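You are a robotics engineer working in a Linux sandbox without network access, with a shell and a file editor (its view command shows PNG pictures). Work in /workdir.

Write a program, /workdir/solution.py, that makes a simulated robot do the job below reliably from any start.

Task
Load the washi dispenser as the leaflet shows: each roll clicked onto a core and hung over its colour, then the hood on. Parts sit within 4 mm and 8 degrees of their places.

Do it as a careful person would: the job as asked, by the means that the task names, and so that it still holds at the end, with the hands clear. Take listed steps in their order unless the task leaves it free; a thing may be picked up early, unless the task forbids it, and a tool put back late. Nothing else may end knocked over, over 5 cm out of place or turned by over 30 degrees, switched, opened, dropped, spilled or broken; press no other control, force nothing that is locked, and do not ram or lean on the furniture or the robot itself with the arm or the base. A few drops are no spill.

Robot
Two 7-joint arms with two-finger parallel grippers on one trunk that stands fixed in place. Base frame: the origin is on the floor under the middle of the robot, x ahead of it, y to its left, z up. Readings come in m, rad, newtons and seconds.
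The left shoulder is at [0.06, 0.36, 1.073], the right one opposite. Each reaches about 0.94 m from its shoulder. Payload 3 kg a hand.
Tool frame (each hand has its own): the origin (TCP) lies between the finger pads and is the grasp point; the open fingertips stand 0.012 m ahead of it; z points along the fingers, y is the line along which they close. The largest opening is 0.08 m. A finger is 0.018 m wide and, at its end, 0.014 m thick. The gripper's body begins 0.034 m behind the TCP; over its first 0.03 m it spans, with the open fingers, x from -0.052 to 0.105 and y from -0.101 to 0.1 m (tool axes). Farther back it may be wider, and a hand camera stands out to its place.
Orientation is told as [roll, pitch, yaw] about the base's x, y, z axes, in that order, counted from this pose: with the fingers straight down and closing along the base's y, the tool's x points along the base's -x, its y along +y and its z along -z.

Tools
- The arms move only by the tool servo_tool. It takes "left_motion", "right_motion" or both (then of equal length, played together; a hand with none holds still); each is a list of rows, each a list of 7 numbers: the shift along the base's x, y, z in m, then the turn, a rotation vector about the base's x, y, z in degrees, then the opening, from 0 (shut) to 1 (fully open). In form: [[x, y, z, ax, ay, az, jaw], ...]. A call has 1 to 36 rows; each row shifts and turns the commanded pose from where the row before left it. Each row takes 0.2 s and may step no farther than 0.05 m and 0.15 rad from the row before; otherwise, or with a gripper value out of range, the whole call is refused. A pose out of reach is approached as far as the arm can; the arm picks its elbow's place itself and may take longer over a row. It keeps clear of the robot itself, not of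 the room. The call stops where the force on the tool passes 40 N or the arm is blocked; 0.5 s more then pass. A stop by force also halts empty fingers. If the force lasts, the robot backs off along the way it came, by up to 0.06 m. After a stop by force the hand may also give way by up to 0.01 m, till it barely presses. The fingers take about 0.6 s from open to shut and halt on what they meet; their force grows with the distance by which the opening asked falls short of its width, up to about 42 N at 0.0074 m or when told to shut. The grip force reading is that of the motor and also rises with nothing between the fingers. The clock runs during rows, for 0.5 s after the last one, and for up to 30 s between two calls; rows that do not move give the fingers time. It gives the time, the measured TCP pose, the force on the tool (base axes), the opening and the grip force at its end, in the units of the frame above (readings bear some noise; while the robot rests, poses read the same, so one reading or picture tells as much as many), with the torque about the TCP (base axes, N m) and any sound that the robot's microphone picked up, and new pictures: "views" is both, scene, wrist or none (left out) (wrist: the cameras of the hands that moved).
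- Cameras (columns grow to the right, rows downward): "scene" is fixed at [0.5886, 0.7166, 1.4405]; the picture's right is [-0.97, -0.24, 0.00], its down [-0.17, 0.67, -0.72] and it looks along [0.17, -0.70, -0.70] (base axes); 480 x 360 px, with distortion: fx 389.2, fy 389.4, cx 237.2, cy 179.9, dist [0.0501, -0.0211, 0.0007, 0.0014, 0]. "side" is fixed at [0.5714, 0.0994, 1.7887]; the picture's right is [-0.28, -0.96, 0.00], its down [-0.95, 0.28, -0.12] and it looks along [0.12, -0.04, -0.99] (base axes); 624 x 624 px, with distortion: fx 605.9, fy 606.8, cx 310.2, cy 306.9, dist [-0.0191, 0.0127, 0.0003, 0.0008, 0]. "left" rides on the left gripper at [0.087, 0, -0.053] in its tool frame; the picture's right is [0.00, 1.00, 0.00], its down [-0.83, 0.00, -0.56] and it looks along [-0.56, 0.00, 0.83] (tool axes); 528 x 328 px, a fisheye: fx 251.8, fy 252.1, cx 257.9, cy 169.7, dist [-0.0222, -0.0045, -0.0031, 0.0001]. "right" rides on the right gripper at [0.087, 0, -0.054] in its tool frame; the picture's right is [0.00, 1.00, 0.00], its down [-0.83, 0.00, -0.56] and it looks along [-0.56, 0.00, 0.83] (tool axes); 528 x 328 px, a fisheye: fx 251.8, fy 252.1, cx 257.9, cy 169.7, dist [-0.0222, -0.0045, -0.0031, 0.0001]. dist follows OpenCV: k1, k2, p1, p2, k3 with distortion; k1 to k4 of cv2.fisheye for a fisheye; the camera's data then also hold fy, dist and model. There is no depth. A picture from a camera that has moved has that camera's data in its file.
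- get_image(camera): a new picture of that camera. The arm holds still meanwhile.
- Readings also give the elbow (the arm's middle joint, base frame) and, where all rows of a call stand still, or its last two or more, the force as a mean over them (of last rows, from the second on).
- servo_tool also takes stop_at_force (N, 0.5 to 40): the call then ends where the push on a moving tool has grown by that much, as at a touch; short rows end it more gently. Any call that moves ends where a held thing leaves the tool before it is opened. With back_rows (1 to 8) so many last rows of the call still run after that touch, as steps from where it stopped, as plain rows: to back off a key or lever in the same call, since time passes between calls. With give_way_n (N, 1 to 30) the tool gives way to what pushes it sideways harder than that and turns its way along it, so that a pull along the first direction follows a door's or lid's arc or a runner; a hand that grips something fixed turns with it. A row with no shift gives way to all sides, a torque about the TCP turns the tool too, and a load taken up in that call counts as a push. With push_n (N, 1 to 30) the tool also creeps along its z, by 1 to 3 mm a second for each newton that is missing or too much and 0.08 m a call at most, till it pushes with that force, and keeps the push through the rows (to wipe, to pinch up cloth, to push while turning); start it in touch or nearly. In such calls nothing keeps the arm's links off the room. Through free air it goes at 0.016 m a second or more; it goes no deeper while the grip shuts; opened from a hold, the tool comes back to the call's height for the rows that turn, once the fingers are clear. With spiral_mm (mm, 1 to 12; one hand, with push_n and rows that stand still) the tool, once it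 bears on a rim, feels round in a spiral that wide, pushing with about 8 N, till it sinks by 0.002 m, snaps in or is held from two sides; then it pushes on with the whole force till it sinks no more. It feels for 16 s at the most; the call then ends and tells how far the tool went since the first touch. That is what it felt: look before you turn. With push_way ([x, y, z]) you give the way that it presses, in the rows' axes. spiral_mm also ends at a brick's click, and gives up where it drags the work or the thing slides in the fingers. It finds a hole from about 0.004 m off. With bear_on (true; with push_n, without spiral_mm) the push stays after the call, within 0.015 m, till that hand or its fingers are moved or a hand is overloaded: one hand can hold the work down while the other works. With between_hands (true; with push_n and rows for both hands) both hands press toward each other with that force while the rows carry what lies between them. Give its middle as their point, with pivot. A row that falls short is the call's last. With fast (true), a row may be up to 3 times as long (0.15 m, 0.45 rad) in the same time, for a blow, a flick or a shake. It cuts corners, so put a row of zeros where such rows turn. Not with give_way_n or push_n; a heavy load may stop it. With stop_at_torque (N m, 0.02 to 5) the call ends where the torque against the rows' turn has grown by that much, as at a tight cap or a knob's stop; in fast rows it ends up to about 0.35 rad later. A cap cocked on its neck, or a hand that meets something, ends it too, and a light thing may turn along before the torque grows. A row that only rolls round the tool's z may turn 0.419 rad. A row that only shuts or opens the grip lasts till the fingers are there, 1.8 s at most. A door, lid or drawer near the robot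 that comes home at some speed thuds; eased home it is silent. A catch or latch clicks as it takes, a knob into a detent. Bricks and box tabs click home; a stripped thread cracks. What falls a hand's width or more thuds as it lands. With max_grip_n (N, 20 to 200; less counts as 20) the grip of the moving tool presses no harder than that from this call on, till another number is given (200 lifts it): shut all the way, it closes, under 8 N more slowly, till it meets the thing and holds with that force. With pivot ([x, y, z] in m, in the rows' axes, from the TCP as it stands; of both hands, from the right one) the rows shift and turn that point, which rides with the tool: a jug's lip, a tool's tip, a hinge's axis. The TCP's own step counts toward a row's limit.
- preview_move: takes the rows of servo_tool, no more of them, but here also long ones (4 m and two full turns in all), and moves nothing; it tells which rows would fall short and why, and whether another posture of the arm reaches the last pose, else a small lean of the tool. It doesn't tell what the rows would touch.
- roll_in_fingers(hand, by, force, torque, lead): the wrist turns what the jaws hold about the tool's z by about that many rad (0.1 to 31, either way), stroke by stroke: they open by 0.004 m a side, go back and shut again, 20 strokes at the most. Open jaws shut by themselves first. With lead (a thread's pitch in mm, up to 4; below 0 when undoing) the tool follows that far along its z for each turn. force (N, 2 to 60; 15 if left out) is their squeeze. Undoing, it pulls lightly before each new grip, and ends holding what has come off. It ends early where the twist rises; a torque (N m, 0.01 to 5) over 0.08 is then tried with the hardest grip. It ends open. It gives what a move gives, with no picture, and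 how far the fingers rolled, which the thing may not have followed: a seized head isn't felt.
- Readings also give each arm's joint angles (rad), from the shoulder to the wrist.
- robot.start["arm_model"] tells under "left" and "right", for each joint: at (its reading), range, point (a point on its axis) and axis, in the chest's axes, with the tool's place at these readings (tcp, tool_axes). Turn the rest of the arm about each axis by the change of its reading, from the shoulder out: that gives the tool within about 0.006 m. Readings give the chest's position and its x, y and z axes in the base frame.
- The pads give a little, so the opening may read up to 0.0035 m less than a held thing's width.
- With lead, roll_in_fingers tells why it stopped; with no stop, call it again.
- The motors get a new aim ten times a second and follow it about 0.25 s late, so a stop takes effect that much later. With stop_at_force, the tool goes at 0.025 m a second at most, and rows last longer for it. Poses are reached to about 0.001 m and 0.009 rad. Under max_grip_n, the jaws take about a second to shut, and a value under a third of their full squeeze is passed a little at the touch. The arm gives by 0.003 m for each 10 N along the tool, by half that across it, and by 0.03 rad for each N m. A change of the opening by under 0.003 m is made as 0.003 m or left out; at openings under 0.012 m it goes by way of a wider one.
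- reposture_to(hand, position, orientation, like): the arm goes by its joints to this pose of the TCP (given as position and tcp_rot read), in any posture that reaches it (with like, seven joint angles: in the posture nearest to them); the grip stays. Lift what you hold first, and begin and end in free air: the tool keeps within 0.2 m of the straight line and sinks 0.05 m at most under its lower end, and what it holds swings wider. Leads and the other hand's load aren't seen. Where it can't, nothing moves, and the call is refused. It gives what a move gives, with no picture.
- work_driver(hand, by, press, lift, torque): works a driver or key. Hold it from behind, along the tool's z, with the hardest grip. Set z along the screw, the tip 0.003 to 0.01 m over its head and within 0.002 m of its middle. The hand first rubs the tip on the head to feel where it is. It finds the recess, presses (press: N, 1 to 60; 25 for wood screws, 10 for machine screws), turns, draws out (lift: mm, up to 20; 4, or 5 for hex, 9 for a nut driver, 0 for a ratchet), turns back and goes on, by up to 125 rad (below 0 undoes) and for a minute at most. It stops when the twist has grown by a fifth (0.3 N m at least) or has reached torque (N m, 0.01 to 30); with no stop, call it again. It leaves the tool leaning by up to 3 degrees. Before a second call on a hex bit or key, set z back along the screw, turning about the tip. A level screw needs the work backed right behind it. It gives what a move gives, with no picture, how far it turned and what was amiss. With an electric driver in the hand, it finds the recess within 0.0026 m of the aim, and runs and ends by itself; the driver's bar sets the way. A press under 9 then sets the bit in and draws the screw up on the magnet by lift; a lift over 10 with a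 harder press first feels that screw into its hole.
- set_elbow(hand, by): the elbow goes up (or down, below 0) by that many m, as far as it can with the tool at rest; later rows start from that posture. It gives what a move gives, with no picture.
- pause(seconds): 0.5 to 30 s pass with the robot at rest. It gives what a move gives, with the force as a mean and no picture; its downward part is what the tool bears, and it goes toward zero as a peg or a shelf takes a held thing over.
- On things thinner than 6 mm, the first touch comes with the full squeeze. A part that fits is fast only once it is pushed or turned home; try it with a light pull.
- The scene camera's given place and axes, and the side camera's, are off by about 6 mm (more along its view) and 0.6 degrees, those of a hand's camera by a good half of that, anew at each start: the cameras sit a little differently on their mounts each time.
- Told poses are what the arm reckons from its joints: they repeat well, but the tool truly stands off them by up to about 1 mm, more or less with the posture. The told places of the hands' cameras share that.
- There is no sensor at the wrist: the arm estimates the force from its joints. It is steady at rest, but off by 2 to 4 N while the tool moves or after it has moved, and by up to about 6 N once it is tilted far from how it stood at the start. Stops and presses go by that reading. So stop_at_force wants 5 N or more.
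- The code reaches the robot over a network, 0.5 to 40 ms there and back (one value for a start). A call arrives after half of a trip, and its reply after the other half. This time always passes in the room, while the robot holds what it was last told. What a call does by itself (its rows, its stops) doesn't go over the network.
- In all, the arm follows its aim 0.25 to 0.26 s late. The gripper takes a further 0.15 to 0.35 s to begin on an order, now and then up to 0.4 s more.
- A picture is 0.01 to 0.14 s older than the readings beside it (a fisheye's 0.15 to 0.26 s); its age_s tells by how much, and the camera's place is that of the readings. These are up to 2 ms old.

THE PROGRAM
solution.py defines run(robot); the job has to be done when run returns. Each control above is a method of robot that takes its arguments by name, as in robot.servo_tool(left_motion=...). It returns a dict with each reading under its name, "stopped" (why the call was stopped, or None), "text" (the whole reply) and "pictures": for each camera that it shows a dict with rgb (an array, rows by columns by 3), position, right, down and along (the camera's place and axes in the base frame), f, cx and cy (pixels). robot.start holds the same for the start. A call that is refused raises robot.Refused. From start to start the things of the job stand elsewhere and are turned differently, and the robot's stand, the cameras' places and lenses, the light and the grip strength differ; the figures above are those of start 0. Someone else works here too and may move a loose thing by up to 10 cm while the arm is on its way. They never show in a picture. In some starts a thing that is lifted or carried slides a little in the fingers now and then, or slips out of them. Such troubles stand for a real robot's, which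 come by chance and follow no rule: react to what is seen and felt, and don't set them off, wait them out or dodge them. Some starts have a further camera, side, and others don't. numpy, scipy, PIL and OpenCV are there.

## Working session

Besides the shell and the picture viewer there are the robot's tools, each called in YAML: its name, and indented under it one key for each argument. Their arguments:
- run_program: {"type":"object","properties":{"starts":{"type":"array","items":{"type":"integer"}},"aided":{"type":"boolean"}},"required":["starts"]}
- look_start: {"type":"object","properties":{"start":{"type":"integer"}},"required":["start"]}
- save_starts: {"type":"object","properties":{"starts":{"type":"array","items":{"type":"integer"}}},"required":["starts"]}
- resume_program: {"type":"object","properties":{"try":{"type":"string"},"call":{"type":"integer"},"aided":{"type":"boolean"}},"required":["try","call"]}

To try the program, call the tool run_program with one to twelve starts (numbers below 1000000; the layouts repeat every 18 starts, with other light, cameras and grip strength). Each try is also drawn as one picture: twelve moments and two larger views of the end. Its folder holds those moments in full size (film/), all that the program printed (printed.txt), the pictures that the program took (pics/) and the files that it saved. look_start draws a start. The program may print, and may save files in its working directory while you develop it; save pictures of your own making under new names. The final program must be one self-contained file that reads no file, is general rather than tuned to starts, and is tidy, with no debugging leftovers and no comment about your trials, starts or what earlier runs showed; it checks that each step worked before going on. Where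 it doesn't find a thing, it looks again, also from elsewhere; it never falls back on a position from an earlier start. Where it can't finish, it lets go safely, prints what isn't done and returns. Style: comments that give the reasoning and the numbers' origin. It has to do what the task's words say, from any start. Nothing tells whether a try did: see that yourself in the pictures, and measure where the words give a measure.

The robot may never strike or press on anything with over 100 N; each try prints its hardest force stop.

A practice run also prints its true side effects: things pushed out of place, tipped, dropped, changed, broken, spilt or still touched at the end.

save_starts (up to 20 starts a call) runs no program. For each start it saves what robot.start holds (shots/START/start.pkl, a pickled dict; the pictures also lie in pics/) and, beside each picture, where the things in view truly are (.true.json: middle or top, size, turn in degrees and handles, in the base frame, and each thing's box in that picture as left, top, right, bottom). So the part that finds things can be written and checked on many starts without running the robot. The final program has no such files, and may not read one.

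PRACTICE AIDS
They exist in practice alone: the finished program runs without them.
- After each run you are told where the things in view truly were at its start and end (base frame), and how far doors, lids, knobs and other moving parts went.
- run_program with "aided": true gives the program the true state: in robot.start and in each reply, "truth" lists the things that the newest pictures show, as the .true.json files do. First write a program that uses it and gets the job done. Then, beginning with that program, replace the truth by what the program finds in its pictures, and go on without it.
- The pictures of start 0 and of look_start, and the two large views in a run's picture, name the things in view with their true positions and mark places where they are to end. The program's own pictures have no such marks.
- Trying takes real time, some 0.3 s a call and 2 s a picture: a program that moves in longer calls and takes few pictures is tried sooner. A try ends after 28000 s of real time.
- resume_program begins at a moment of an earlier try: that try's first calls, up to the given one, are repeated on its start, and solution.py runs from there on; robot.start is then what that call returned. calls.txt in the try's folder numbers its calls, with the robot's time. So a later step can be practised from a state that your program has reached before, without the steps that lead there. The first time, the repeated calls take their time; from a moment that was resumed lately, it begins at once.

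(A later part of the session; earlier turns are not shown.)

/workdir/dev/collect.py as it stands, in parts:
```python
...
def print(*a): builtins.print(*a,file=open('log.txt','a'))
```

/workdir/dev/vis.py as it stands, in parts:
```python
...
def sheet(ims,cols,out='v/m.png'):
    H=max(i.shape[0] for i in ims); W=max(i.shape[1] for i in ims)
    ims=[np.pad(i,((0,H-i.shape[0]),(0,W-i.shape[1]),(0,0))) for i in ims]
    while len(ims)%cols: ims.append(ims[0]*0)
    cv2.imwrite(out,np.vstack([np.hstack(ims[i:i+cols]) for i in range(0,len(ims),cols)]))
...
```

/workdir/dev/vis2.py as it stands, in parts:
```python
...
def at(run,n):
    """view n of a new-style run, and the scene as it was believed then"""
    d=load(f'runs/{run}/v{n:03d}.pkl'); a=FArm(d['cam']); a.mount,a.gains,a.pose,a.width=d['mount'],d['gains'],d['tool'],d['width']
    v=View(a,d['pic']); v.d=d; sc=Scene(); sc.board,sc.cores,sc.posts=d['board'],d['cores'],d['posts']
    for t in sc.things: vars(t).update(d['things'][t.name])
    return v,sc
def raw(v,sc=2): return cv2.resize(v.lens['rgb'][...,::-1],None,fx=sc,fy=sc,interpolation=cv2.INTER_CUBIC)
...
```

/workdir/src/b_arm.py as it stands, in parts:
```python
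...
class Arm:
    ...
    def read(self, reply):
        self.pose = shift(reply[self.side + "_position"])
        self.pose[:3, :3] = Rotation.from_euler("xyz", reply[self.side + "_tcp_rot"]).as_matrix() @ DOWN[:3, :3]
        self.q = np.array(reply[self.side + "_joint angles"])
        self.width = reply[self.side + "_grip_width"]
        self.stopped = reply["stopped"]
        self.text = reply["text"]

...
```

```bash
cd /workdir && cat dev/log.py dev/vis2.py sum.sh build.sh; ls runs | tail -20; sed -n 195,262p runs/014_start4/log.txt | cut -c1-200
```

```text
# ---- development logging
def _wrap():
    import time, inspect, pickle, builtins, traceback
    out=open('log.txt','a',buffering=1)
    def log(*a): builtins.print(*a,file=out)
    np.set_printoptions(suppress=True,linewidth=200)
    S=dict(n=0,truth={},job=None,time=0,known={})
    def who(k=2): return '<'.join(f.function for f in inspect.stack()[k:k+6] if f.function not in('do','run','<listcomp>','<lambda>','<genexpr>','<module>','w','bring') and not f.function.startswith('_'))[:50]
    def wrap(cls,name,static=False):
        def deco(fn):
            orig=getattr(cls,name)
            def w(*a,**k): return fn(orig,*a,**k)
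            setattr(cls,name,staticmethod(w) if static else w)
        return deco
    def note(reply):
        S['time']=reply.get('time',S['time'])
        for t in reply.get('truth') or []:
            if t['name']=='tape core': continue
            S['known'][t['name']]=t
    def tr(thing):
        n={'hood':'dust hood','dispenser':'washi dispenser'}.get(thing.name,thing.name.replace(' roll',' washi roll'))
        return S['truth'].get(n)
    def P(T): return '(%.4f %.4f %.4f t%.0f)'%(*T[:3,3],angle(T[:3,2],Z))
    def vs(thing,pose):
        t=tr(thing)
        if not t or pose is None: return ''
        c=apply(pose,np.array([[0,0,{'hood':-0.033,'dispenser':0.023}.get(thing.name,0)]]))[0]
        y='' if 'roll' in thing.name else ' dyaw %.1f'%((np.degrees(np.arctan2(-pose[0,1],pose[1,1]))-t['yaw'])%180-90)
        e=(c-t['centre'])*1000
        return 'err %s tilt %s%s%s'%(e.round(1),t['tilt'],y,' !!!' if np.abs(e).max()>3 else '')
    @wrap(Arm,'play')
    def _a(orig,self,poses,**k):
        aim=poses[-1]; r=orig(self,poses,**k)
        x=[l for l in self.text.split('\n') if l and not l.startswith(('left','right','chest','time','stops so far'))]
        err=(self.pose-aim)[:3,3]*1000
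        if x or k or np.abs(err).max()>2 or (len(poses)==1 and self.opening==0): log('      play',self.side,len(poses),*k.values(),'aim',aim[:3,3].round(4),'err',err.round(1),'F',S['F'],'w',self.width,[l[:70] for l in x] or '')
        return r
    @wrap(Arm,'read')
    def _b(orig,self,reply): orig(self,reply); note(reply); S['F']=reply[self.side+'_ft_force']
    @wrap(Arm,'reposture')
    def _c(orig,self,goal,like):
        r=orig(self,goal,like)
        if not r: log('   !! reposture',self.side,goal[:3,3].round(3),self.stopped)
        return r
    @wrap(Planner,'plan')
    def _d(orig,self,thing,leans,targets,then=None):
        t=time.process_time(); p=orig(self,thing,leans,targets,then)
        f=lambda T:'(%.3f %.3f %.3f yaw %.0f th %.0f sl %.0f)'%(*T[:3,3],np.degrees(np.arctan2(-T[0,1],T[1,1])),np.degrees(np.arcsin(T[2,0])),np.degrees(np.arcsin(T[2,1])))
        if p is not None or who()!='hang<advance' or abs(thing.pose[2,2])<0.9: log('PLAN t=%.0f'%S['time'],who(),thing.name,'%.1fs'%(time.process_time()-t),'none' if p is None else f'{p.arm.side} cost {p.cost:.1f} {f(p.take)} -> {f(p.put)} h {p.height:.3f}')
        return p
    @wrap(Eyes,'view')
    def _e(orig,self,arm):
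        class R:
            def get_image(_,camera): S['o']=robot.get_image(camera=camera); return S['o']
        robot=self.robot; self.robot=R(); v=orig(self,arm); self.robot=robot; S['n']+=1; o=S['o']; note(o)
        S['truth']={t['name']:t for t in o.get('truth') or []}; S['cores']=[t for t in o.get('truth') or [] if t['name']=='tape core']
        log('  view',S['n'],who(),arm.side,arm.pose[:3,3].round(3))
        sc=self.scene
        pickle.dump(dict(pic=o['pictures'][arm.side],cam=arm.side,tool=arm.pose,width=arm.width,truth=o.get('truth'),tag=who(),mount=arm.mount,gains=arm.gains,
            board=sc.board,cores=sc.cores,posts=sc.posts,things={t.name:dict(vars(t)) for t in sc.things}),open(f"v{S['n']:03d}.pkl",'wb'))
        return v
    FITS=[]
    g=globals(); fit0=g['fit']
    def fit1(*a,**k):
        f=fit0(*a,**k); FITS.append(f); return f
    g['fit']=fit1
    def best(): 
        f=max(FITS,key=lambda f:f.evidence); return 'ag %.2f sight %.2f'%(f.agreement,f.sight)
    @wrap(Eyes,'confirm')
    def _f(orig,self,thing,views):
        FITS.clear(); old=thing.pose; r=orig(self,thing,views)
        log('    confirm',thing.name,r or '!!! LOST',best(),*([P(thing.pose),'moved %.1f mm %.1f deg'%(distance(old,thing.pose)*1000,angle(old[:3,2],thing.pose[:3,2])),vs(thing,thing.pose)] if r else [P(old),tr(thing) and (tr(thing)['centre'],tr(thing)['tilt'])]))
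        return r
    @wrap(Eyes,'search')
    def _g(orig,self,thing,views,thorough):
        t=time.process_time(); f=orig(self,thing,views,thorough)
        log('    search',thing.name,'%.1fs'%(time.process_time()-t),f and '%s ag %.2f sight %.2f %s'%(P(f.pose),f.agreement,f.sight,vs(thing,f.pose) if thorough else ''), tr(thing) and thorough and (tr(thing)['centre'],tr(thing)['tilt']) or '')
        return f
    @wrap(Eyes,'review')
    def _h(orig,self,view,but):
        orig(self,view,but)
        for t in self.scene.missing(): log('    !!! review lost',t.name,t.last.round(4),tr(t) and tr(t)['centre'])
    @wrap(Eyes,'calibrate')
    def _i(orig,self,edges,overview):
        r=orig(self,edges,overview); log('    calibrate',len(edges),r or '!!! FAILED',vs(self.scene.dispenser,self.scene.dispenser.pose)); return r
    @wrap(Eyes,'find_cores')
    def _j(orig,self,views):
        r=orig(self,views); log('    cores',len(r),'' if len(r)==6 else '!!!'); return r
    @wrap(Eyes,'core',True)
    def _k(orig,views,guess):
        r=orig(views,guess)
        if len(views)==1: log('    core','!!! none' if r is None else ((r-guess)[:3,3]*1000).round(1),'ag %.2f sight %.2f'%(FITS[-1].agreement,FITS[-1].sight))
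        return r
    for cls in(Roll,Hood):
        @wrap(cls,'in_hand')
        def _l(orig,self,view,held):
            f=orig(self,view,held); G=view.tool@held
            log('    in_hand',self.name,'ag %.2f'%f.agreement,'slid',((f.pose-G)[:3,3]*1000).round(1),'turned %.1f'%(turn_between(G,f.pose) if self.name=='hood' else angle(G[:3,2],f.pose[:3,2])),vs(self,f.pose)); return f
    @wrap(Hood,'knob',True)
    def _m(orig,views,point):
        f=orig(views,point)
        if who().startswith('cover'): log('    knob',((f.pose[:3,3]-point)*1000).round(1),'ag %.2f'%f.agreement)
        return f
    @wrap(Job,'lower')
    def _n(orig,self,thing,arm,put,near):
        h=orig(self,thing,arm,put,near); log('    lower %.1f'%(h*1000),'!!!' if h>0.0025 else ''); return h
    @wrap(Job,'pick')
    def _o(orig,self,thing,plan,views):
        r=orig(self,thing,plan,views)
        if not r: log('    !! pick failed',thing.name)
        return r
    @wrap(Job,'bring')
    def _p(orig,self,thing,plan,*a,**k):
        r=orig(self,thing,plan,*a,**k)
        if not r and thing.pose is None: log('    !!! missing after bring',thing.name)
        return r
    @wrap(Job,'check_hung')
    def _q(orig,self,rolls,views):
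        orig(self,rolls,views)
        for r in rolls:
            if r.pose is not None and self.scene.dispenser.pose is not None:
                b=self.scene.place(r); log('    hung',r.name,r.placed or '!!! NOT',((r.pose-b)[:3,3]@self.scene.dispenser.pose[:3,:3]*1000).round(1),'%.1f'%angle(r.pose[:3,2],b[:3,2]))
    @wrap(Job,'do')
    def _r(orig,self):
        t=time.process_time()
        try: orig(self); log('DONE t=%.0f cpu %.0f views %d'%(S['time'],time.process_time()-t,S['n']))
        except BaseException: log('!!! ENDED',traceback.format_exc()); raise
_wrap()
exec(open('dev/vis.py').read())
exec(compile(open('src/g_job.py').read(),'src/g_job.py','exec'))
def at(run,n):
    """view n of a new-style run, and the scene as it was believed then"""
    d=load(f'runs/{run}/v{n:03d}.pkl'); a=FArm(d['cam']); a.mount,a.gains,a.pose,a.width=d['mount'],d['gains'],d['tool'],d['width']
    v=View(a,d['pic']); v.d=d; sc=Scene(); sc.board,sc.cores,sc.posts=d['board'],d['cores'],d['posts']
    for t in sc.things: vars(t).update(d['things'][t.name])
    return v,sc
def raw(v,sc=2): return cv2.resize(v.lens['rgb'][...,::-1],None,fx=sc,fy=sc,interpolation=cv2.INTER_CUBIC)
def crop(im,v,p,half,sc):
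    c=(v.project(p[None])[0]*sc).astype(int); im=np.pad(im,((half,half),(half,half),(0,0))); return im[c[1]:c[1]+2*half,c[0]:c[0]+2*half]
def planner_for(start,sc):
    st=load(f'shots/{start}/start.pkl'); st.setdefault('stopped',None); st.setdefault('text','')
    class R: pass
    R.start=st; job=Job(R); job.scene=sc; job.planner.scene=sc; job.eyes.scene=sc; return job
#!/bin/bash
# summary of the runs with that number
for d in $(ls -dv /workdir/runs/$1_*); do echo "== $(basename $d) $(tail -1 $d/log.txt | cut -c1-100) | replans $(grep -c 'pick failed' $d/log.txt) refusals $(grep -c '!! reposture' $d/log.txt) | $(grep knob $d/log.txt | tr -s ' \n' ' ')"; grep -n -E '!!!|left the tool' $d/log.txt | cut -c1-${2:-170} | head -${3:-12}; done
#!/bin/bash
cd /workdir
cat src/a_head.py src/b_arm.py src/c_vision.py src/d_things.py src/e_plan.py src/f_eyes.py src/g_job.py > v/clean.py
if [ "$1" = clean ]; then cp v/clean.py solution.py; else cat v/clean.py dev/log.py $@ > solution.py; fi
python -m py_compile solution.py && wc -l v/clean.py
009_start26
009_start27
009_start28
009_start29
009_start30
009_start31
009_start32
009_start33
009_start34
009_start35
010_start2
011_start2
012_start2
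013_start2
014_start0
014_start1
014_start3
014_start4
014_start5
014_start6
      play left 1 12 aim [ 0.6406 -0.0064  0.7738] err [-0.5 -0.1  0.1] F [0.8, -0.1, 0.2] w 0.0638 
      play left 1 aim [ 0.6406 -0.0064  0.7738] err [-0.5 -0.  -0. ] F [1.4, 0.2, -0.3] w 0.0426 
  view 52 hang<advance left [0.74  0.061 0.837]
    in_hand green roll ag 0.98 slid [ 0.1 -0.1  0.2] turned 0.9 err [ 0.7 -0.5  0.3] tilt 90
    confirm dispenser True ag 0.99 sight 0.32 (0.7404 0.0751 0.7488 t0) moved 0.4 mm 0.0 deg err [ 0.4  0.1 -0.2] tilt 0 dyaw -0.1
      play left 2 6 aim [0.7398 0.0596 0.785 ] err [-0.1  0.1  4.3] F [0.0, -0.5, 0.2] w 0.0426 ['stopped in row 2 (left hand): the force on the tool changed by as much']
    lower 0.3 
  view 53 hang<advance left [0.74  0.059 0.844]
    confirm dispenser True ag 1.00 sight 0.40 (0.7406 0.0753 0.7486 t0) moved 0.4 mm 0.0 deg err [ 0.6  0.3 -0.4] tilt 0 dyaw -0.1
    confirm green roll True ag 0.94 sight 0.62 (0.7405 0.0598 0.7862 t90) moved 0.4 mm 0.2 deg err [ 0.5 -0.2  0.2] tilt 90
    hung green roll True [-0.1  0.1  0.2] 0.1
PLAN t=467 shift_aside<advance blue roll 9.0s right cost 4.5 (0.827 -0.366 0.755 yaw -30 th 4 sl 0) -> (0.658 -0.146 0.763 yaw 20 th 0 sl 0) h 0.811
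  view 54 pick right [ 0.826 -0.366  0.81 ]
    confirm blue roll True ag 0.97 sight 1.00 (0.8272 -0.3648 0.7479 t0) moved 1.3 mm 4.6 deg err [-0.8  0.2  0.9] tilt 0
      play right 1 12 aim [ 0.8272 -0.3648  0.7542] err [0.2 0.3 0.1] F [-0.1, 0.2, -0.3] w 0.0642 
      play right 1 aim [ 0.8272 -0.3648  0.7542] err [-0.   0.3 -0.3] F [0.0, 0.2, -0.5] w 0.041 
      play right 19 aim [ 0.6584 -0.1457  0.8109] err [-0.2  0.4 -0.2] F [-0.6, -0.6, -1.3] w 0.0125 ['stopped in row 18 (right hand): the held thing left the tool; the comm']
    !!! missing after bring blue roll
  view 55 look<find right [ 0.64  -0.141  0.921]
    search blue roll 0.2s (0.6626 -0.1522 0.7576 t8) ag 0.90 sight 1.00 err [-0.4 -0.2  1.6] tilt 0 ([0.663, -0.152, 0.756], 0)
  view 56 look<look_around<find right [ 0.642 -0.132  0.869]
  view 57 look<look_around<find right [ 0.637 -0.165  0.869]
    search blue roll 0.4s (0.6631 -0.1525 0.7563 t2) ag 0.98 sight 1.00 err [ 0.1 -0.5  0.3] tilt 0 ([0.663, -0.152, 0.756], 0)
PLAN t=510 advance blue roll 0.3s left cost 0.9 (0.663 -0.152 0.764 yaw -30 th -2 sl 1) -> (0.780 0.397 0.797 yaw 0 th 0 sl 0) h 0.845
  view 58 pick left [ 0.663 -0.152  0.82 ]
    confirm blue roll True ag 1.00 sight 1.00 (0.6634 -0.1522 0.7568 t0) moved 0.7 mm 1.7 deg err [ 0.4 -0.2  0.8] tilt 0
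      play left 1 12 aim [ 0.6634 -0.1521  0.7632] err [-0.1 -0.2  0.1] F [1.3, 0.7, 0.1] w 0.0638 
      play left 1 aim [ 0.6634 -0.1521  0.7632] err [-0.2 -0.2 -0.2] F [1.3, 0.7, 0.1] w 0.0407 
      play left 36 aim [0.7795 0.3969 0.845 ] err [ -8.6 -38.4  -0.2] F [0.5, -1.6, -0.5] w 0.0186 ['stopped in row 30 (left hand): the held thing left the tool; the comma']
    !!! missing after bring blue roll
  view 59 look<find left [0.754 0.361 0.924]
    search blue roll 0.2s (0.7213 0.3462 0.7532 t7) ag 0.98 sight 1.00 err [ 0.3 -0.8 -2.8] tilt 180 ([0.721, 0.347, 0.756], 180)
  view 60 look<look_around<find left [0.701 0.364 0.868]
  view 61 look<look_around<find left [0.698 0.332 0.869]
    search blue roll 0.4s (0.7210 0.3467 0.7567 t4) ag 0.89 sight 0.93 err [-0.  -0.3  0.7] tilt 180 ([0.721, 0.347, 0.756], 180)
PLAN t=545 advance blue roll 0.1s left cost 2.9 (0.722 0.347 0.766 yaw -90 th -1 sl -4) -> (0.780 0.397 0.799 yaw -80 th -0 sl -0) h 0.847
  view 62 pick left [0.722 0.347 0.821]
    confirm blue roll True ag 0.99 sight 1.00 (0.7216 0.3463 0.7564 t0) moved 0.8 mm 3.7 deg err [ 0.6 -0.7  0.4] tilt 180
      play left 1 12 aim [0.7216 0.3463 0.7632] err [-0.3 -0.3  0.3] F [1.7, -0.6, -0.5] w 0.0642 
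      play left 1 aim [0.7216 0.3463 0.7632] err [-0.3 -0.3  0.3] F [1.7, -0.6, -0.6] w 0.041 
  view 63 give_core<advance left [0.779 0.397 0.847]
    in_hand blue roll ag 1.00 slid [ 0.3 -0.   0.8] turned 0.4 err [ 0.9 -0.3 -0.1] tilt 179
    core [ 1.1 -1.  -0.1] ag 0.93 sight 0.89
      play left 1 6 aim [0.7801 0.3955 0.7916] err [ 0.5 -0.6 17.9] F [0.6, 0.6, -1.5] w 0.0407 ['stopped in row 1 (left hand): the force on the tool changed by as much']
    lower 13.9 !!!
  view 64 give_core<advance left [0.78  0.396 0.844]
    in_hand blue roll ag 0.99 slid [-0.1  0.3  0.2] turned 1.5 err [1.  0.3 0.3] tilt 178
    core !!! none ag 0.10 sight 0.67
      play left 1 6 aim [0.721  0.3457 0.7585] err [ 0.1 -0.  20.5] F [0.4, -0.6, -0.8] w 0.0422 ['stopped in row 1 (left hand): the force on the tool changed by as much']
    lower 16.5 !!!
  view 65 look<find_cores<give_core<advance left [0.73  0.317 0.946]
    core [ 2.   2.6 -0.1] ag 0.96 sight 1.00
    core [ 2.3  4.2 -0. ] ag 0.58 sight 1.00
    core !!! none ag 0.37 sight 1.00
    core !!! none ag 0.42 sight 1.00
    core !!! none ag 0.21 sight 1.00
    core [2.5 8.2 0. ] ag 0.56 sight 1.00
    core !!! none ag 0.38 sight 1.00
    core !!! none ag 0.16 sight 1.00
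    core !!! none ag 0.11 sight 1.00
    core !!! none ag 0.04 sight 1.00
    core !!! none ag 0.12 sight 1.00
    core !!! none ag 0.16 sight 1.00
    cores 3 !!!
PLAN t=578 advance blue roll 0.1s left cost 2.4 (0.722 0.346 0.776 yaw -90 th 2 sl -0) -> (0.690 0.397 0.793 yaw -70 th 0 sl 0) h 0.841
  view 66 pick left [0.722 0.346 0.831]
    confirm blue roll True ag 0.97 sight 0.46 (0.7219 0.3461 0.7647 t1) moved 8.2 mm 1.4 deg err [0.9 0.1 0.7] tilt 180
    !! pick failed blue roll
```

```bash
cd /workdir && export OMP_NUM_THREADS=1 OPENBLAS_NUM_THREADS=1; cat dev/vis.py | head -60; cat > v/t1.py <<'E'
exec(open('dev/vis2.py').read())
ims=[]
for n in (62,63,64,65,66,67):
    v,sc=at('014_start4',n); ims.append(raw(v,1.3))
    print(n,[(t['name'],t['centre'],t['tilt']) for t in v.d['truth'] if 'blue' in t['name'] or 'core' in t['name']])
sheet(ims,2)
E
python v/t1.py; sed -n 262,330p runs/014_start4/log.txt | grep -v play | cut -c1-170
```

```text
import sys,glob,pickle,json,os,time
for _f in ('a_head','b_arm','c_vision','d_things','e_plan','f_eyes'):
    if os.path.exists(f'src/{_f}.py'): exec(compile(open(f'src/{_f}.py').read(),f'src/{_f}.py','exec'))
np.set_printoptions(suppress=True,linewidth=200)
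def load(f): return pickle.load(open(f,'rb'))
def told(p):
    T=shift(p['position']); T[:3,:3]=Rotation.from_matrix(np.transpose([p['right'],p['down'],p['along']])).as_matrix(); return T
class FArm:
    def __init__(s,side): s.side=side; s.mount=None; s.gains=np.ones(3,np.float32)
def mkview(d,arms):
    a=arms[d['cam']]; a.pose=d['tool']; a.width=d['width']
    if a.mount is None: a.mount=np.linalg.inv(a.pose)@told(d['pic'])
    v=View(a,d['pic']); v.d=d; return v
def truth(d,name):
    t=[t for t in d['truth'] if t['name'].startswith(name)]
    return t[0] if t else None
def canvas(v,sc=2):
    im=v.lens['rgb'][...,::-1].copy(); im[v.clear<0.5]=(im[v.clear<0.5]*0.6+(60,0,60)).astype(np.uint8)
    return cv2.resize(im,None,fx=sc,fy=sc,interpolation=cv2.INTER_CUBIC)
def dots(im,px,col,sc=2,r=1):
    for p in px: cv2.circle(im,(int((p[0]+.5)*sc*8-4),int((p[1]+.5)*sc*8-4)),r*8,col,-1,cv2.LINE_AA,3)
def draw(im,v,parts,pose,sc=2,blocks=()):
    for part,P,_,inw in outlines(parts,v,pose,3.5):
        s=v.shows(P,blocks); dots(im,v.project(P[s]),(255,0,255),sc); dots(im,v.project(P[~s]),(0,0,0),sc)
def sheet(ims,cols,out='v/m.png'):
    H=max(i.shape[0] for i in ims); W=max(i.shape[1] for i in ims)
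    ims=[np.pad(i,((0,H-i.shape[0]),(0,W-i.shape[1]),(0,0))) for i in ims]
    while len(ims)%cols: ims.append(ims[0]*0)
    cv2.imwrite(out,np.vstack([np.hstack(ims[i:i+cols]) for i in range(0,len(ims),cols)]))
PAL=dict(white=(255,255,255),board=(60,70,60),wood=(70,110,140),red=(0,0,255),orange=(0,140,255),yellow=(0,255,255),green=(0,220,0),blue=(255,140,0),purple=(220,0,180))
def classes(v): return sum(v.shares[k][...,None]*np.array(c) for k,c in PAL.items()).clip(0,255).astype(np.uint8)
RUNS=[r for r in sorted(glob.glob('runs/006_*')+glob.glob('runs/009_*')) if len(glob.glob(r+'/v*.pkl'))>10]
def begin(run):
    arms={s:FArm(s) for s in('left','right')}; D=[load(f) for f in sorted(glob.glob(f'{run}/v*.pkl'))]
    eyes=Eyes(None,list(arms.values()),Scene()); over=[mkview(d,arms) for d in D[:2]]
    f=eyes.find_board(over); return arms,D,eyes,over,f
def first(D,name): return [truth(d,name) for d in D if truth(d,name)][0]
def yawof(T): return np.degrees(np.arctan2(-T[0,1],T[1,1]))
def ready(run):
    """calibrated arms and scene; views made afresh"""
    c=f'v/cal_{run[5:]}.pkl'
    if os.path.exists(c):
        arms={s:FArm(s) for s in('left','right')}; D=[load(f) for f in sorted(glob.glob(f'{run}/v*.pkl'))]
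        eyes=Eyes(None,list(arms.values()),Scene()); m,g,eyes.scene.board,eyes.scene.dispenser.pose=load(c)
        for s in arms: arms[s].mount=m[s]; arms[s].gains=g[s]
    else:
        arms,D,eyes,over,f=begin(run); V=[mkview(d,arms) for d in D[2:] if 'survey' in d['tag']]; sc=eyes.scene
        sc.dispenser.pose=eyes.search(sc.dispenser,V[:2]+over,False).pose; eyes.calibrate([e for e in map(eyes.gauge,V) if e],over)
        pickle.dump(({s:a.mount for s,a in arms.items()},{s:a.gains for s,a in arms.items()},sc.board,sc.dispenser.pose),open(c,'wb'))
    return arms,D,eyes
def true_hood(d,board):
    t=truth(d,'dust'); R=spin(Z,t['yaw']-90)
    if t['tilt']>2: R=R@spin(Y,t['tilt']*np.sign(R[0,0])*np.sign(t['centre'][0]-board[0,3]))
    return shift(t['centre'])@R@shift((0,0,0.033))
62 [('tape core', [0.74, 0.152, 0.786], 90), ('tape core', [0.74, 0.091, 0.786], 90), ('tape core', [0.69, 0.396, 0.79], 0), ('tape core', [0.74, 0.121, 0.786], 90), ('tape core', [0.74, 0.06, 0.786], 90), ('tape core', [0.78, 0.396, 0.79], 0), ('blue washi roll', [0.721, 0.347, 0.756], 180)]
63 [('tape core', [0.74, 0.152, 0.786], 90), ('tape core', [0.74, 0.091, 0.786], 90), ('tape core', [0.69, 0.396, 0.79], 0), ('tape core', [0.74, 0.121, 0.786], 90), ('tape core', [0.74, 0.06, 0.786], 90), ('tape core', [0.78, 0.396, 0.79], 0), ('blue washi roll', [0.779, 0.398, 0.841], 179)]
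64 [('tape core', [0.74, 0.152, 0.786], 90), ('tape core', [0.74, 0.091, 0.786], 90), ('tape core', [0.69, 0.396, 0.79], 0), ('tape core', [0.74, 0.121, 0.786], 90), ('tape core', [0.74, 0.06, 0.786], 90), ('tape core', [0.779, 0.396, 0.826], 1), ('blue washi roll', [0.779, 0.396, 0.838], 178)]
65 [('tape core', [0.74, 0.152, 0.786], 90), ('tape core', [0.74, 0.091, 0.786], 90), ('tape core', [0.69, 0.396, 0.79], 0), ('tape core', [0.74, 0.121, 0.786], 90), ('tape core', [0.74, 0.06, 0.786], 90), ('tape core', [0.721, 0.346, 0.763], 0), ('blue washi roll', [0.721, 0.346, 0.764], 180)]
66 [('tape core', [0.74, 0.152, 0.786], 90), ('tape core', [0.74, 0.091, 0.786], 90), ('tape core', [0.69, 0.396, 0.79], 0), ('tape core', [0.74, 0.121, 0.786], 90), ('tape core', [0.74, 0.06, 0.786], 90), ('tape core', [0.721, 0.346, 0.763], 0), ('blue washi roll', [0.721, 0.346, 0.764], 180)]
67 [('tape core', [0.74, 0.152, 0.786], 90), ('tape core', [0.74, 0.091, 0.786], 90), ('tape core', [0.69, 0.396, 0.79], 0), ('tape core', [0.74, 0.121, 0.786], 90), ('tape core', [0.74, 0.06, 0.786], 90), ('tape core', [0.721, 0.346, 0.763], 0), ('blue washi roll', [0.721, 0.346, 0.764], 180)]
    !! pick failed blue roll
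PLAN t=584 shift_aside<advance blue roll 1.3s left cost 12.3 (0.724 0.346 0.767 yaw 180 th -33 sl -0) -> (0.618 0.355 0.759 yaw -40 th -33 sl -0) h 0.837
  view 67 pick left [0.723 0.346 0.823]
    confirm blue roll True ag 1.00 sight 0.56 (0.7216 0.3453 0.7647 t0) moved 0.8 mm 0.9 deg err [ 0.6 -0.7  0.7] tilt 180
  view 68 set_down<shift_aside left [0.618 0.356 0.807]
    in_hand blue roll ag 0.86 slid [0.4 0.  0. ] turned 0.7 err [0.9 0.5 0.2] tilt 180
    lower 5.4 !!!
  view 69 set_down<shift_aside left [0.618 0.355 0.807]
    in_hand blue roll ag 0.86 slid [-0.4  0.6  0. ] turned 0.4 err [0.3 1.3 0.1] tilt 179
    lower 5.4 !!!
  view 70 set_down<shift_aside left [0.619 0.354 0.807]
    in_hand blue roll ag 0.84 slid [ 6.  -6.6  1.2] turned 0.5 err [ 5.8 -5.3  1.5] tilt 179 !!!
    lower 6.9 !!!
  view 71 set_down<shift_aside left [0.614 0.36  0.805]
    in_hand blue roll ag 0.89 slid [-5.3  5.1 -1.1] turned 0.9 err [ 0.8 -0.5  0.7] tilt 179
    lower 5.6 !!!
  view 72 set_down<shift_aside left [0.616 0.355 0.807]
    in_hand blue roll ag 0.83 slid [ 0.1 -0.4 -0.1] turned 0.2 err [ 0.5 -0.2  0.2] tilt 180
    lower 5.5 !!!
  view 73 set_down<shift_aside left [0.618 0.358 0.807]
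    in_hand blue roll ag 0.90 slid [ 0.3 -0.8  0.2] turned 0.4 err [ 1.3 -1.6  0.2] tilt 180
    lower 6.0 !!!
    lower 0.2 
PLAN t=641 shift_aside<advance blue roll 2.3s left cost 12.0 (0.724 0.346 0.767 yaw 179 th -33 sl 1) -> (0.618 0.275 0.759 yaw -40 th -33 sl 0) h 0.837
  view 74 pick left [0.724 0.346 0.822]
    confirm blue roll True ag 1.00 sight 0.62 (0.7243 0.3445 0.7643 t0) moved 2.3 mm 0.9 deg err [ 0.3 -0.5  0.3] tilt 180
  view 75 set_down<shift_aside left [0.618 0.275 0.806]
    in_hand blue roll ag 0.96 slid [ 0.6 -0.2  0.6] turned 0.3 err [0.2 0.2 0.7] tilt 180
    lower 6.3 !!!
  view 76 set_down<shift_aside left [0.618 0.276 0.806]
    in_hand blue roll ag 0.90 slid [ 0.4 -0.4  0.7] turned 2.5 err [ 0.7 -0.8  0.8] tilt 180
    lower 7.1 !!!
  view 77 set_down<shift_aside left [0.617 0.276 0.805]
    in_hand blue roll ag 0.90 slid [ 5.  -4.8  0.4] turned 1.7 err [ 5.9 -5.6  1.5] tilt 178 !!!
    lower 8.2 !!!
  view 78 set_down<shift_aside left [0.614 0.28  0.805]
    in_hand blue roll ag 1.00 slid [-5.8  5.3 -1.3] turned 0.8 err [ 0.8  0.1 -0.2] tilt 179
    lower 6.4 !!!
  view 79 set_down<shift_aside left [0.616 0.276 0.806]
    in_hand blue roll ag 0.93 slid [ 0.3 -0.3  0.1] turned 0.1 err [ 0.5 -0.5  0.5] tilt 179
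    lower 6.5 !!!
  view 80 set_down<shift_aside left [0.618 0.278 0.806]
    in_hand blue roll ag 1.00 slid [-0.   0.4 -0.1] turned 0.2 err [0.2 0.  0. ] tilt 180
    lower 6.3 !!!
    lower 0.6 
PLAN t=694 shift_aside<advance blue roll 2.0s left cost 12.2 (0.726 0.345 0.767 yaw 169 th -33 sl 0) -> (0.618 0.256 0.759 yaw -50 th -33 sl -0) h 0.827
  view 81 pick left [0.726 0.344 0.822]
    confirm blue roll True ag 0.99 sight 0.63 (0.7249 0.3448 0.7647 t0) moved 0.6 mm 0.2 deg err [ 0.9 -1.2  0.7] tilt 180
  view 82 set_down<shift_aside left [0.618 0.256 0.806]
```

View /workdir/v/m.png

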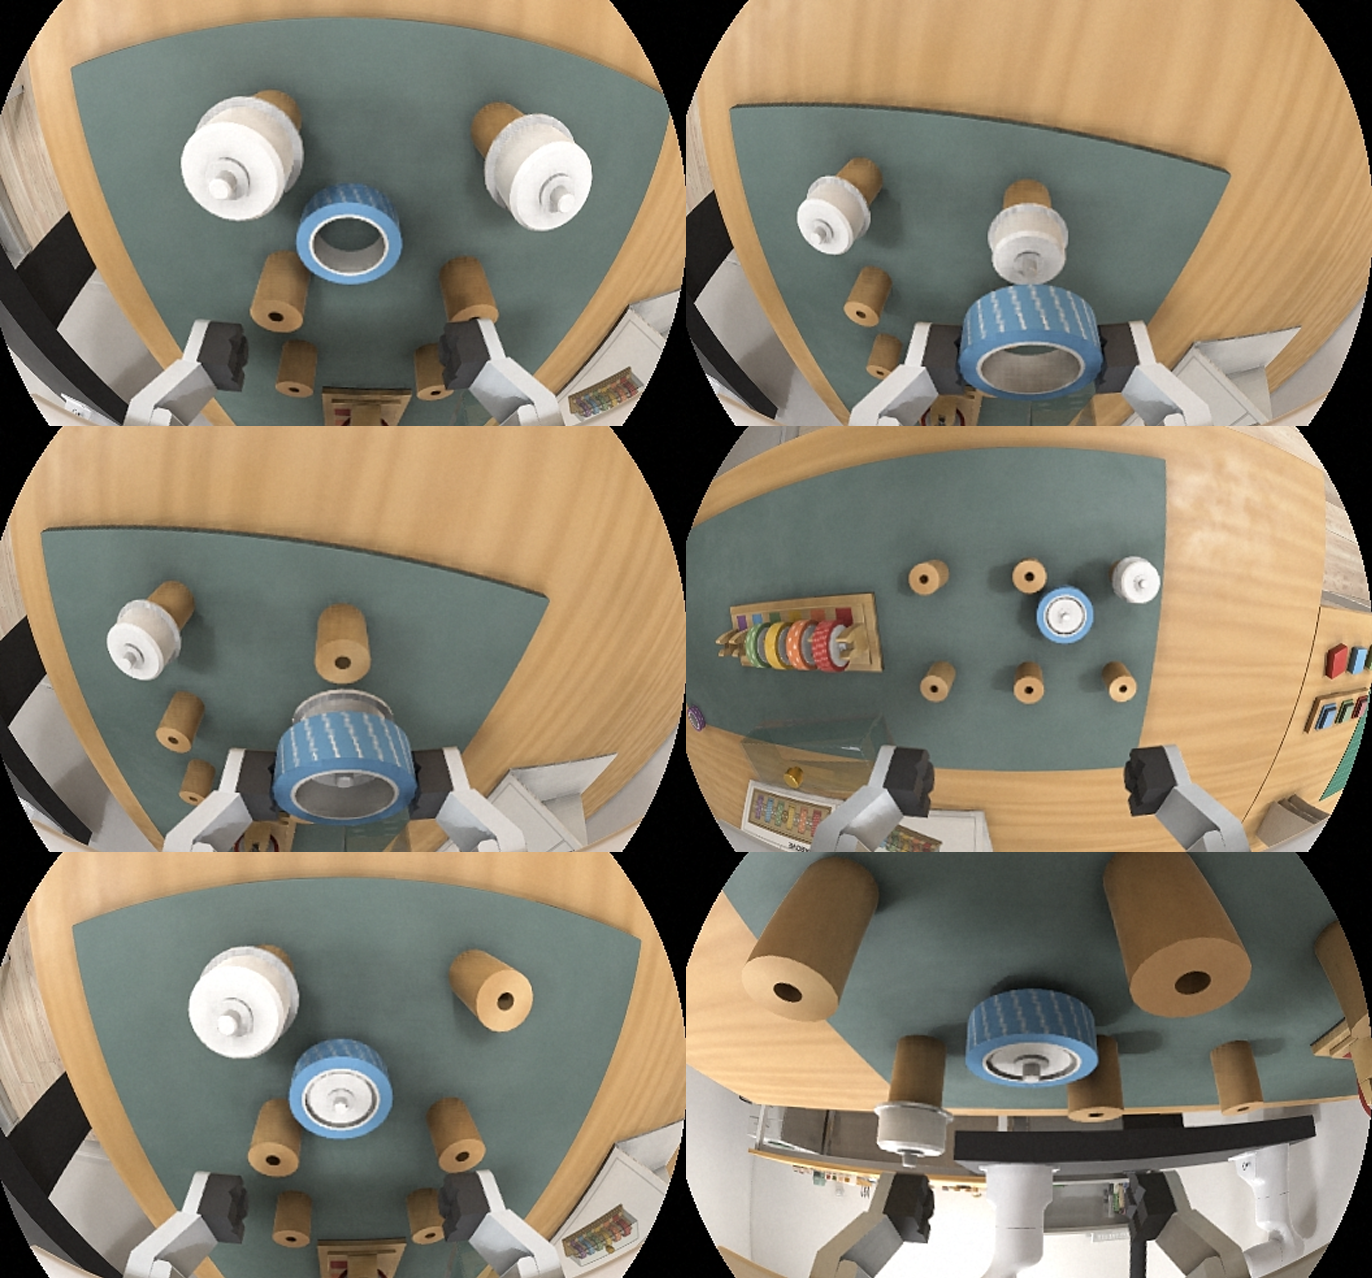

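```bash
cd /workdir && sed -n 172,205p runs/014_start6/log.txt | cut -c1-190; echo; grep -n -B6 -A6 "passe\|40 N\|over 40\|too high\|overload" runs/014_start5/log.txt | cut -c1-190 | head -50; grep -h -o "\['[^]]*\]" runs/014_*/log.txt | sed 's/row [0-9]*//; s/left\|right/S/g' | sort | uniq -c
```

```text
    hung green roll True [ 0.4 -1.  -0.3] 0.3
PLAN t=367 advance blue roll 0.2s right cost 2.8 (0.769 -0.343 0.767 yaw -20 th -19 sl 0) -> (0.676 0.218 0.799 yaw 20 th -24 sl 0) h 0.847
  view 45 pick right [ 0.769 -0.342  0.822]
    confirm blue roll True ag 0.97 sight 1.00 (0.7718 -0.3431 0.7573 t1) moved 1.5 mm 5.2 deg err [-0.2  0.9  1.3] tilt 0
      play right 1 12 aim [ 0.7677 -0.3415  0.7669] err [ 0.1  0.9 -0.1] F [0.2, 1.6, 0.2] w 0.0643 
      play right 1 aim [ 0.7677 -0.3415  0.7669] err [-0.2  0.  -0.2] F [0.3, 0.6, -0.2] w 0.041 
  view 46 give_core<advance right [0.676 0.219 0.847]
    in_hand blue roll ag 0.86 slid [-0.4 -0.1  0.5] turned 1.7 err [-0.8  0.2  1.7] tilt 1
    core [-0.3 -0.3 -0.1] ag 0.70 sight 1.00
      play right 1 6 aim [0.6753 0.2169 0.7957] err [ 0.2  0.7 17.5] F [0.3, 0.6, 0.4] w 0.0426 ['stopped in row 1 (right hand): the force on the tool changed by as muc']
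    lower 13.5 !!!
  view 47 give_core<advance right [0.675 0.217 0.848]
    in_hand blue roll ag 0.91 slid [-0.2 -0.   0.1] turned 0.0 err [-1.7  0.5  1.4] tilt 1
    core [-0.2  0.2 -0.2] ag 0.73 sight 1.00
      play right 1 6 aim [0.6757 0.2174 0.7956] err [ 0.   0.3 17.3] F [0.7, 1.3, -3.1] w 0.0426 ['stopped in row 1 (right hand): the force on the tool changed by as muc']
    lower 13.3 !!!
  view 48 give_core<advance right [0.676 0.217 0.848]
    in_hand blue roll ag 0.90 slid [ 0.  0. -0.] turned 0.0 err [-0.6  0.5  1.4] tilt 1
    core [-0.   0.2 -0.1] ag 0.70 sight 1.00
      play right 1 6 aim [0.6778 0.2174 0.7957] err [ 0.   0.1 19.7] F [-0.5, 1.3, 1.6] w 0.0426 ['stopped in row 1 (right hand): the force on the tool changed by as muc']
    lower 15.7 !!!
  view 49 give_core<advance right [0.678 0.218 0.848]
    in_hand blue roll ag 0.92 slid [-0.1 -0.1  0. ] turned 0.2 err [-1.8  0.   1.7] tilt 1
    core [-0.2  0.1 -0.1] ag 0.65 sight 1.00
      play right 1 6 aim [0.6737 0.2174 0.7957] err [ 0.2 -0.   5.8] F [-1.1, 0.5, 0.2] w 0.0426 ['stopped in row 1 (right hand): the force on the tool changed by as muc']
    lower 1.8 
      play right 1 23 aim [0.6737 0.2174 0.7827] err [ 1.4 -0.  17.1] F [0.8, 2.1, 0.8] w 0.0426 ['heard: snap', 'stopped in row 1 (right hand): the force on the tool changed by as muc']
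      play right 1 aim [0.6737 0.2174 0.7997] err [ 0.9 -0.3  0.2] F [5.2, 3.4, 1.1] w 0.0426 
PLAN t=412 stand<advance blue roll 0.6s right cost 3.3 (0.676 0.218 0.793 yaw 20 th -45 sl -0) -> (0.538 -0.128 0.774 yaw -90 th 45 sl 0) h 0.852
  view 50 pick right [0.675 0.218 0.848]
    confirm blue roll True ag 0.92 sight 1.00 (0.6784 0.2188 0.7906 t0) moved 0.6 mm 0.5 deg err [-0.6  0.8  0.6] tilt 0
      play right 1 12 aim [0.6764 0.2181 0.7927] err [-1.1  0.7  0.3] F [-0.4, 1.4, 0.4] w 0.0637 
      play right 1 aim [0.6764 0.2181 0.7927] err [-0.4  0.2  0.2] F [1.7, 0.8, 2.6] w 0.0429 
  view 51 set_down<stand right [ 0.538 -0.128  0.822]

229-      play left 1 aim [0.3504 0.0746 0.7637] err [ 0.1 -0.5 -0.6] F [2.0, -1.5, -1.1] w 0.0412 
230-  view 58 give_core<advance left [0.48  0.297 0.845]
231-    in_hand purple roll ag 1.00 slid [ 0.6 -0.3 -0. ] turned 0.5 err [0.5 0.8 0.4] tilt 1
232-    core [ 0.3  0.1 -0. ] ag 0.96 sight 0.81
233-      play left 1 6 aim [0.4802 0.2966 0.7919] err [ 0.  -0.   5.9] F [2.3, -0.9, -1.5] w 0.0432 ['stopped in row 1 (left hand): the force on the tool changed by as much']
234-    lower 1.9 
235:      play left 1 23 aim [0.4802 0.2966 0.7789] err [ 1.5  0.3 13.3] F [0.8, -1.1, 2.0] w 0.0432 ['heard: snap', 'stopped in row 1 (left hand): the force on the tool passed its limit a']
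236-      play left 1 aim [0.4802 0.2966 0.7959] err [ 0.1 -0.3 -0.7] F [3.4, -1.2, -2.8] w 0.0432 
237-PLAN t=512 stand<advance purple roll 1.2s right cost 2.4 (0.480 0.294 0.791 yaw 70 th -45 sl -0) -> (0.439 -0.187 0.773 yaw -90 th 45 sl -0) h 0.861
238-  view 59 pick right [0.48  0.294 0.847]
239-    confirm purple roll True ag 0.93 sight 1.00 (0.4796 0.2960 0.7905 t0) moved 1.6 mm 0.4 deg err [-0.4  0.   0.5] tilt 0
240-      play right 1 12 aim [0.4789 0.294  0.7926] err [-0.2 -0.6  0.7] F [0.0, -0.3, 0.8] w 0.0638 
241-      play right 1 aim [0.4789 0.294  0.7926] err [-0.2 -0.6  0.6] F [0.3, -0.2, 0.5] w 0.0432 
     16 ['heard: snap', 'stopped in  (S hand): the force on the tool changed by as muc']
     18 ['heard: snap', 'stopped in  (S hand): the force on the tool changed by as much']
      1 ['heard: snap', 'stopped in  (S hand): the force on the tool passed its limit a']
      1 ['n']
     65 ['stopped in  (S hand): the force on the tool changed by as muc']
    131 ['stopped in  (S hand): the force on the tool changed by as much']
      4 ['stopped in  (S hand): the force on the tool passed its limit a']
      2 ['stopped in  (S hand): the held thing S the tool; the comm']
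      4 ['stopped in  (S hand): the held thing S the tool; the comma']
      3 ['stopped in  (S hand): the held thing S the tool; the comman']
      1 ['time']
```

```bash
cd /workdir && for s in 0 1 3 4 5 6; do echo == $s; grep -A12 "give_core<advance" runs/014_start$s/log.txt | grep -E "play (left|right) [0-9]+ (6|23|28|33|37) |lower" | sed -E 's/.*play (left|right) [0-9]+ ([0-9]+) aim.*err \[[^]]* ([-0-9.]+) *\] F \[([^]]*)\] w ([0-9.]+).*(snap)?.*/\2:w\5/' | tr '\n' ' ' | tr -s ' ' | cut -c1-900; echo; done; sed -n 30,52p runs/014_start4/log.txt | cut -c1-250
```

```text
== 0
6:w0.043 lower 1.4 23:w0.043 6:w0.043 lower 1.6 23:w0.0428 6:w0.0427 lower 2.0 23:w0.0426 6:w0.0425 lower 2.2 23:w0.0425 6:w0.0425 lower 1.6 23:w0.0425 6:w0.0427 lower 2.5 !!! 23:w0.0427 

== 1
6:w0.0428 lower 2.4 23:w0.0428 6:w0.0428 lower 2.2 23:w0.0428 6:w0.043 lower 2.4 23:w0.0428 6:w0.043 lower 2.7 !!! 23:w0.043 6:w0.043 lower 2.0 23:w0.043 6:w0.043 lower 1.9 23:w0.043 

== 3
6:w0.0428 lower 2.2 23:w0.0428 6:w0.0431 lower 1.8 23:w0.0432 6:w0.043 lower 3.0 !!! 23:w0.0428 6:w0.0432 lower 1.7 23:w0.0432 6:w0.0428 lower 2.3 23:w0.0428 6:w0.043 lower 2.2 23:w0.0427 

== 4
6:w0.0429 lower 2.0 23:w0.0429 6:w0.0429 lower 2.1 23:w0.0426 6:w0.0426 lower 7.2 !!! 6:w0.0426 lower 1.9 23:w0.0426 6:w0.0426 lower 1.9 23:w0.0426 6:w0.0407 lower 13.9 !!! 6:w0.0422 lower 16.5 !!! 6:w0.0426 lower 2.2 23:w0.0429 6:w0.041 lower -0.0 6:w0.041 lower 0.3 6:w0.0407 lower 0.2 6:w0.0414 lower 0.2 6:w0.0407 lower 0.3 6:w0.0414 lower -0.4 6:w0.0414 lower 0.0 6:w0.0407 lower 0.7 6:w0.0407 lower -0.2 6:w0.0407 lower 0.5 6:w0.0414 lower -4.4 23:w0.0426 28:w0.0426 33:w0.0426 37:w0.0426 6:w0.0426 lower -3.9 23:w0.0426 28:w0.0426 33:w0.0426 37:w0.0426 6:w0.0426 lower -3.9 23:w0.0426 28:w0.0426 33:w0.0426 37:w0.0426 6:w0.0426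 lower -4.0 23:w0.0426 28:w0.0426 33:w0.0426 37:w0.0426 6:w0.0426 lower -3.8 23:w0.0426 28:w0.0426 33:w0.0426 37:w0.0426 6:w0.0426 lower -4.7 23:w0.0426 28:w0.0426 33:w0.0429 37:w0.0426 6:w0.041 lower 0.2 6:w0.041 lower -0.0 6:w0.0414 lower -0.4 6:w0.041 lower 0.4 6

== 5
6:w0.0429 lower 2.2 23:w0.0426 6:w0.0429 lower 2.2 23:w0.0429 6:w0.0429 lower 1.9 23:w0.0429 6:w0.0429 lower 1.8 23:w0.0429 6:w0.0426 lower 1.8 6:w0.0426 6:w0.0432 lower 1.9 23:w0.0432 

== 6
6:w0.0432 lower 1.9 23:w0.0432 6:w0.0432 lower 1.3 23:w0.0432 6:w0.0432 lower 1.9 23:w0.0432 6:w0.0432 lower 2.4 23:w0.0432 6:w0.0426 lower 13.5 !!! 6:w0.0426 lower 13.3 !!! 6:w0.0426 lower 15.7 !!! 6:w0.0426 lower 1.8 23:w0.0426 6:w0.0432 lower 1.7 23:w0.0432 

  view 16 give_core<advance left [0.688 0.242 0.846]
    in_hand red roll ag 0.99 slid [0.6 0.2 0.2] turned 0.3 err [0.4 0.4 0.2] tilt 1
    core [ 1.2 -0.2 -0.2] ag 0.75 sight 1.00
      play left 1 6 aim [0.6883 0.2415 0.7934] err [-0.3 -0.1  6. ] F [0.7, -0.6, -0.3] w 0.0429 ['stopped in row 1 (left hand): the force on the tool changed by as much']
    lower 2.0 
      play left 1 23 aim [0.6883 0.2415 0.7804] err [ 0.3 -0.1 17.1] F [1.3, -0.4, 1.2] w 0.0429 ['heard: snap', 'stopped in row 1 (left hand): the force on the tool changed by as much']
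      play left 1 aim [0.6883 0.2415 0.7974] err [-0.1  0.4  0.2] F [2.8, -1.5, -0.9] w 0.0429 
PLAN t=92 stand<advance red roll 1.1s right cost 4.1 (0.689 0.240 0.792 yaw 30 th -45 sl -0) -> (0.619 0.152 0.773 yaw -90 th 44 sl 10) h 0.821
  view 17 pick right [0.689 0.24  0.847]
    confirm red roll True ag 0.93 sight 1.00 (0.6891 0.2407 0.7899 t0) moved 1.4 mm 0.7 deg err [-0.9 -0.3 -0.1] tilt 0
      play right 1 12 aim [0.6872 0.2396 0.792 ] err [ 0.2 -0.1 -0.7] F [-0.4, 1.0, 0.9] w 0.0638 
      play right 1 aim [0.6872 0.2396 0.792 ] err [ 0.2 -0.  -0.4] F [0.3, 0.6, 0.9] w 0.0433 
  view 18 set_down<stand right [0.619 0.152 0.821]
    in_hand red roll ag 0.99 slid [ 0.1 -0.3  0.2] turned 0.6 err [-0.3 -0.5 -0. ] tilt 90
      play right 1 6 aim [0.6185 0.153  0.7686] err [-0.2  0.1  4.5] F [0.1, 1.0, -0.8] w 0.0433 ['stopped in row 1 (right hand): the force on the tool changed by as muc']
    lower 0.5 
PLAN t=122 hang<advance red roll 0.1s left cost 0.4 (0.619 0.154 0.774 yaw -90 th -0 sl 0) -> (0.740 0.153 0.789 yaw -90 th 0 sl -0) h 0.837
  view 19 pick left [0.619 0.154 0.829]
    confirm red roll True ag 0.95 sight 1.00 (0.6203 0.1548 0.7707 t90) moved 1.6 mm 0.3 deg err [ 0.3 -0.2 -0.3] tilt 90
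      play left 1 12 aim [0.6203 0.1548 0.7737] err [-0.2 -0.6 -0.2] F [0.8, 0.0, -0.3] w 0.0638 
      play left 1 aim [0.6203 0.1548 0.7737] err [-0.1 -0.3 -0.4] F [-0.4, 0.1, -0.2] w 0.0426 
  view 20 hang<advance left [0.741 0.153 0.837]
    in_hand red roll ag 1.00 slid [ 0.5 -0.4  0.4] turned 1.2 err [ 0.6 -0.  -0.2] tilt 90
```

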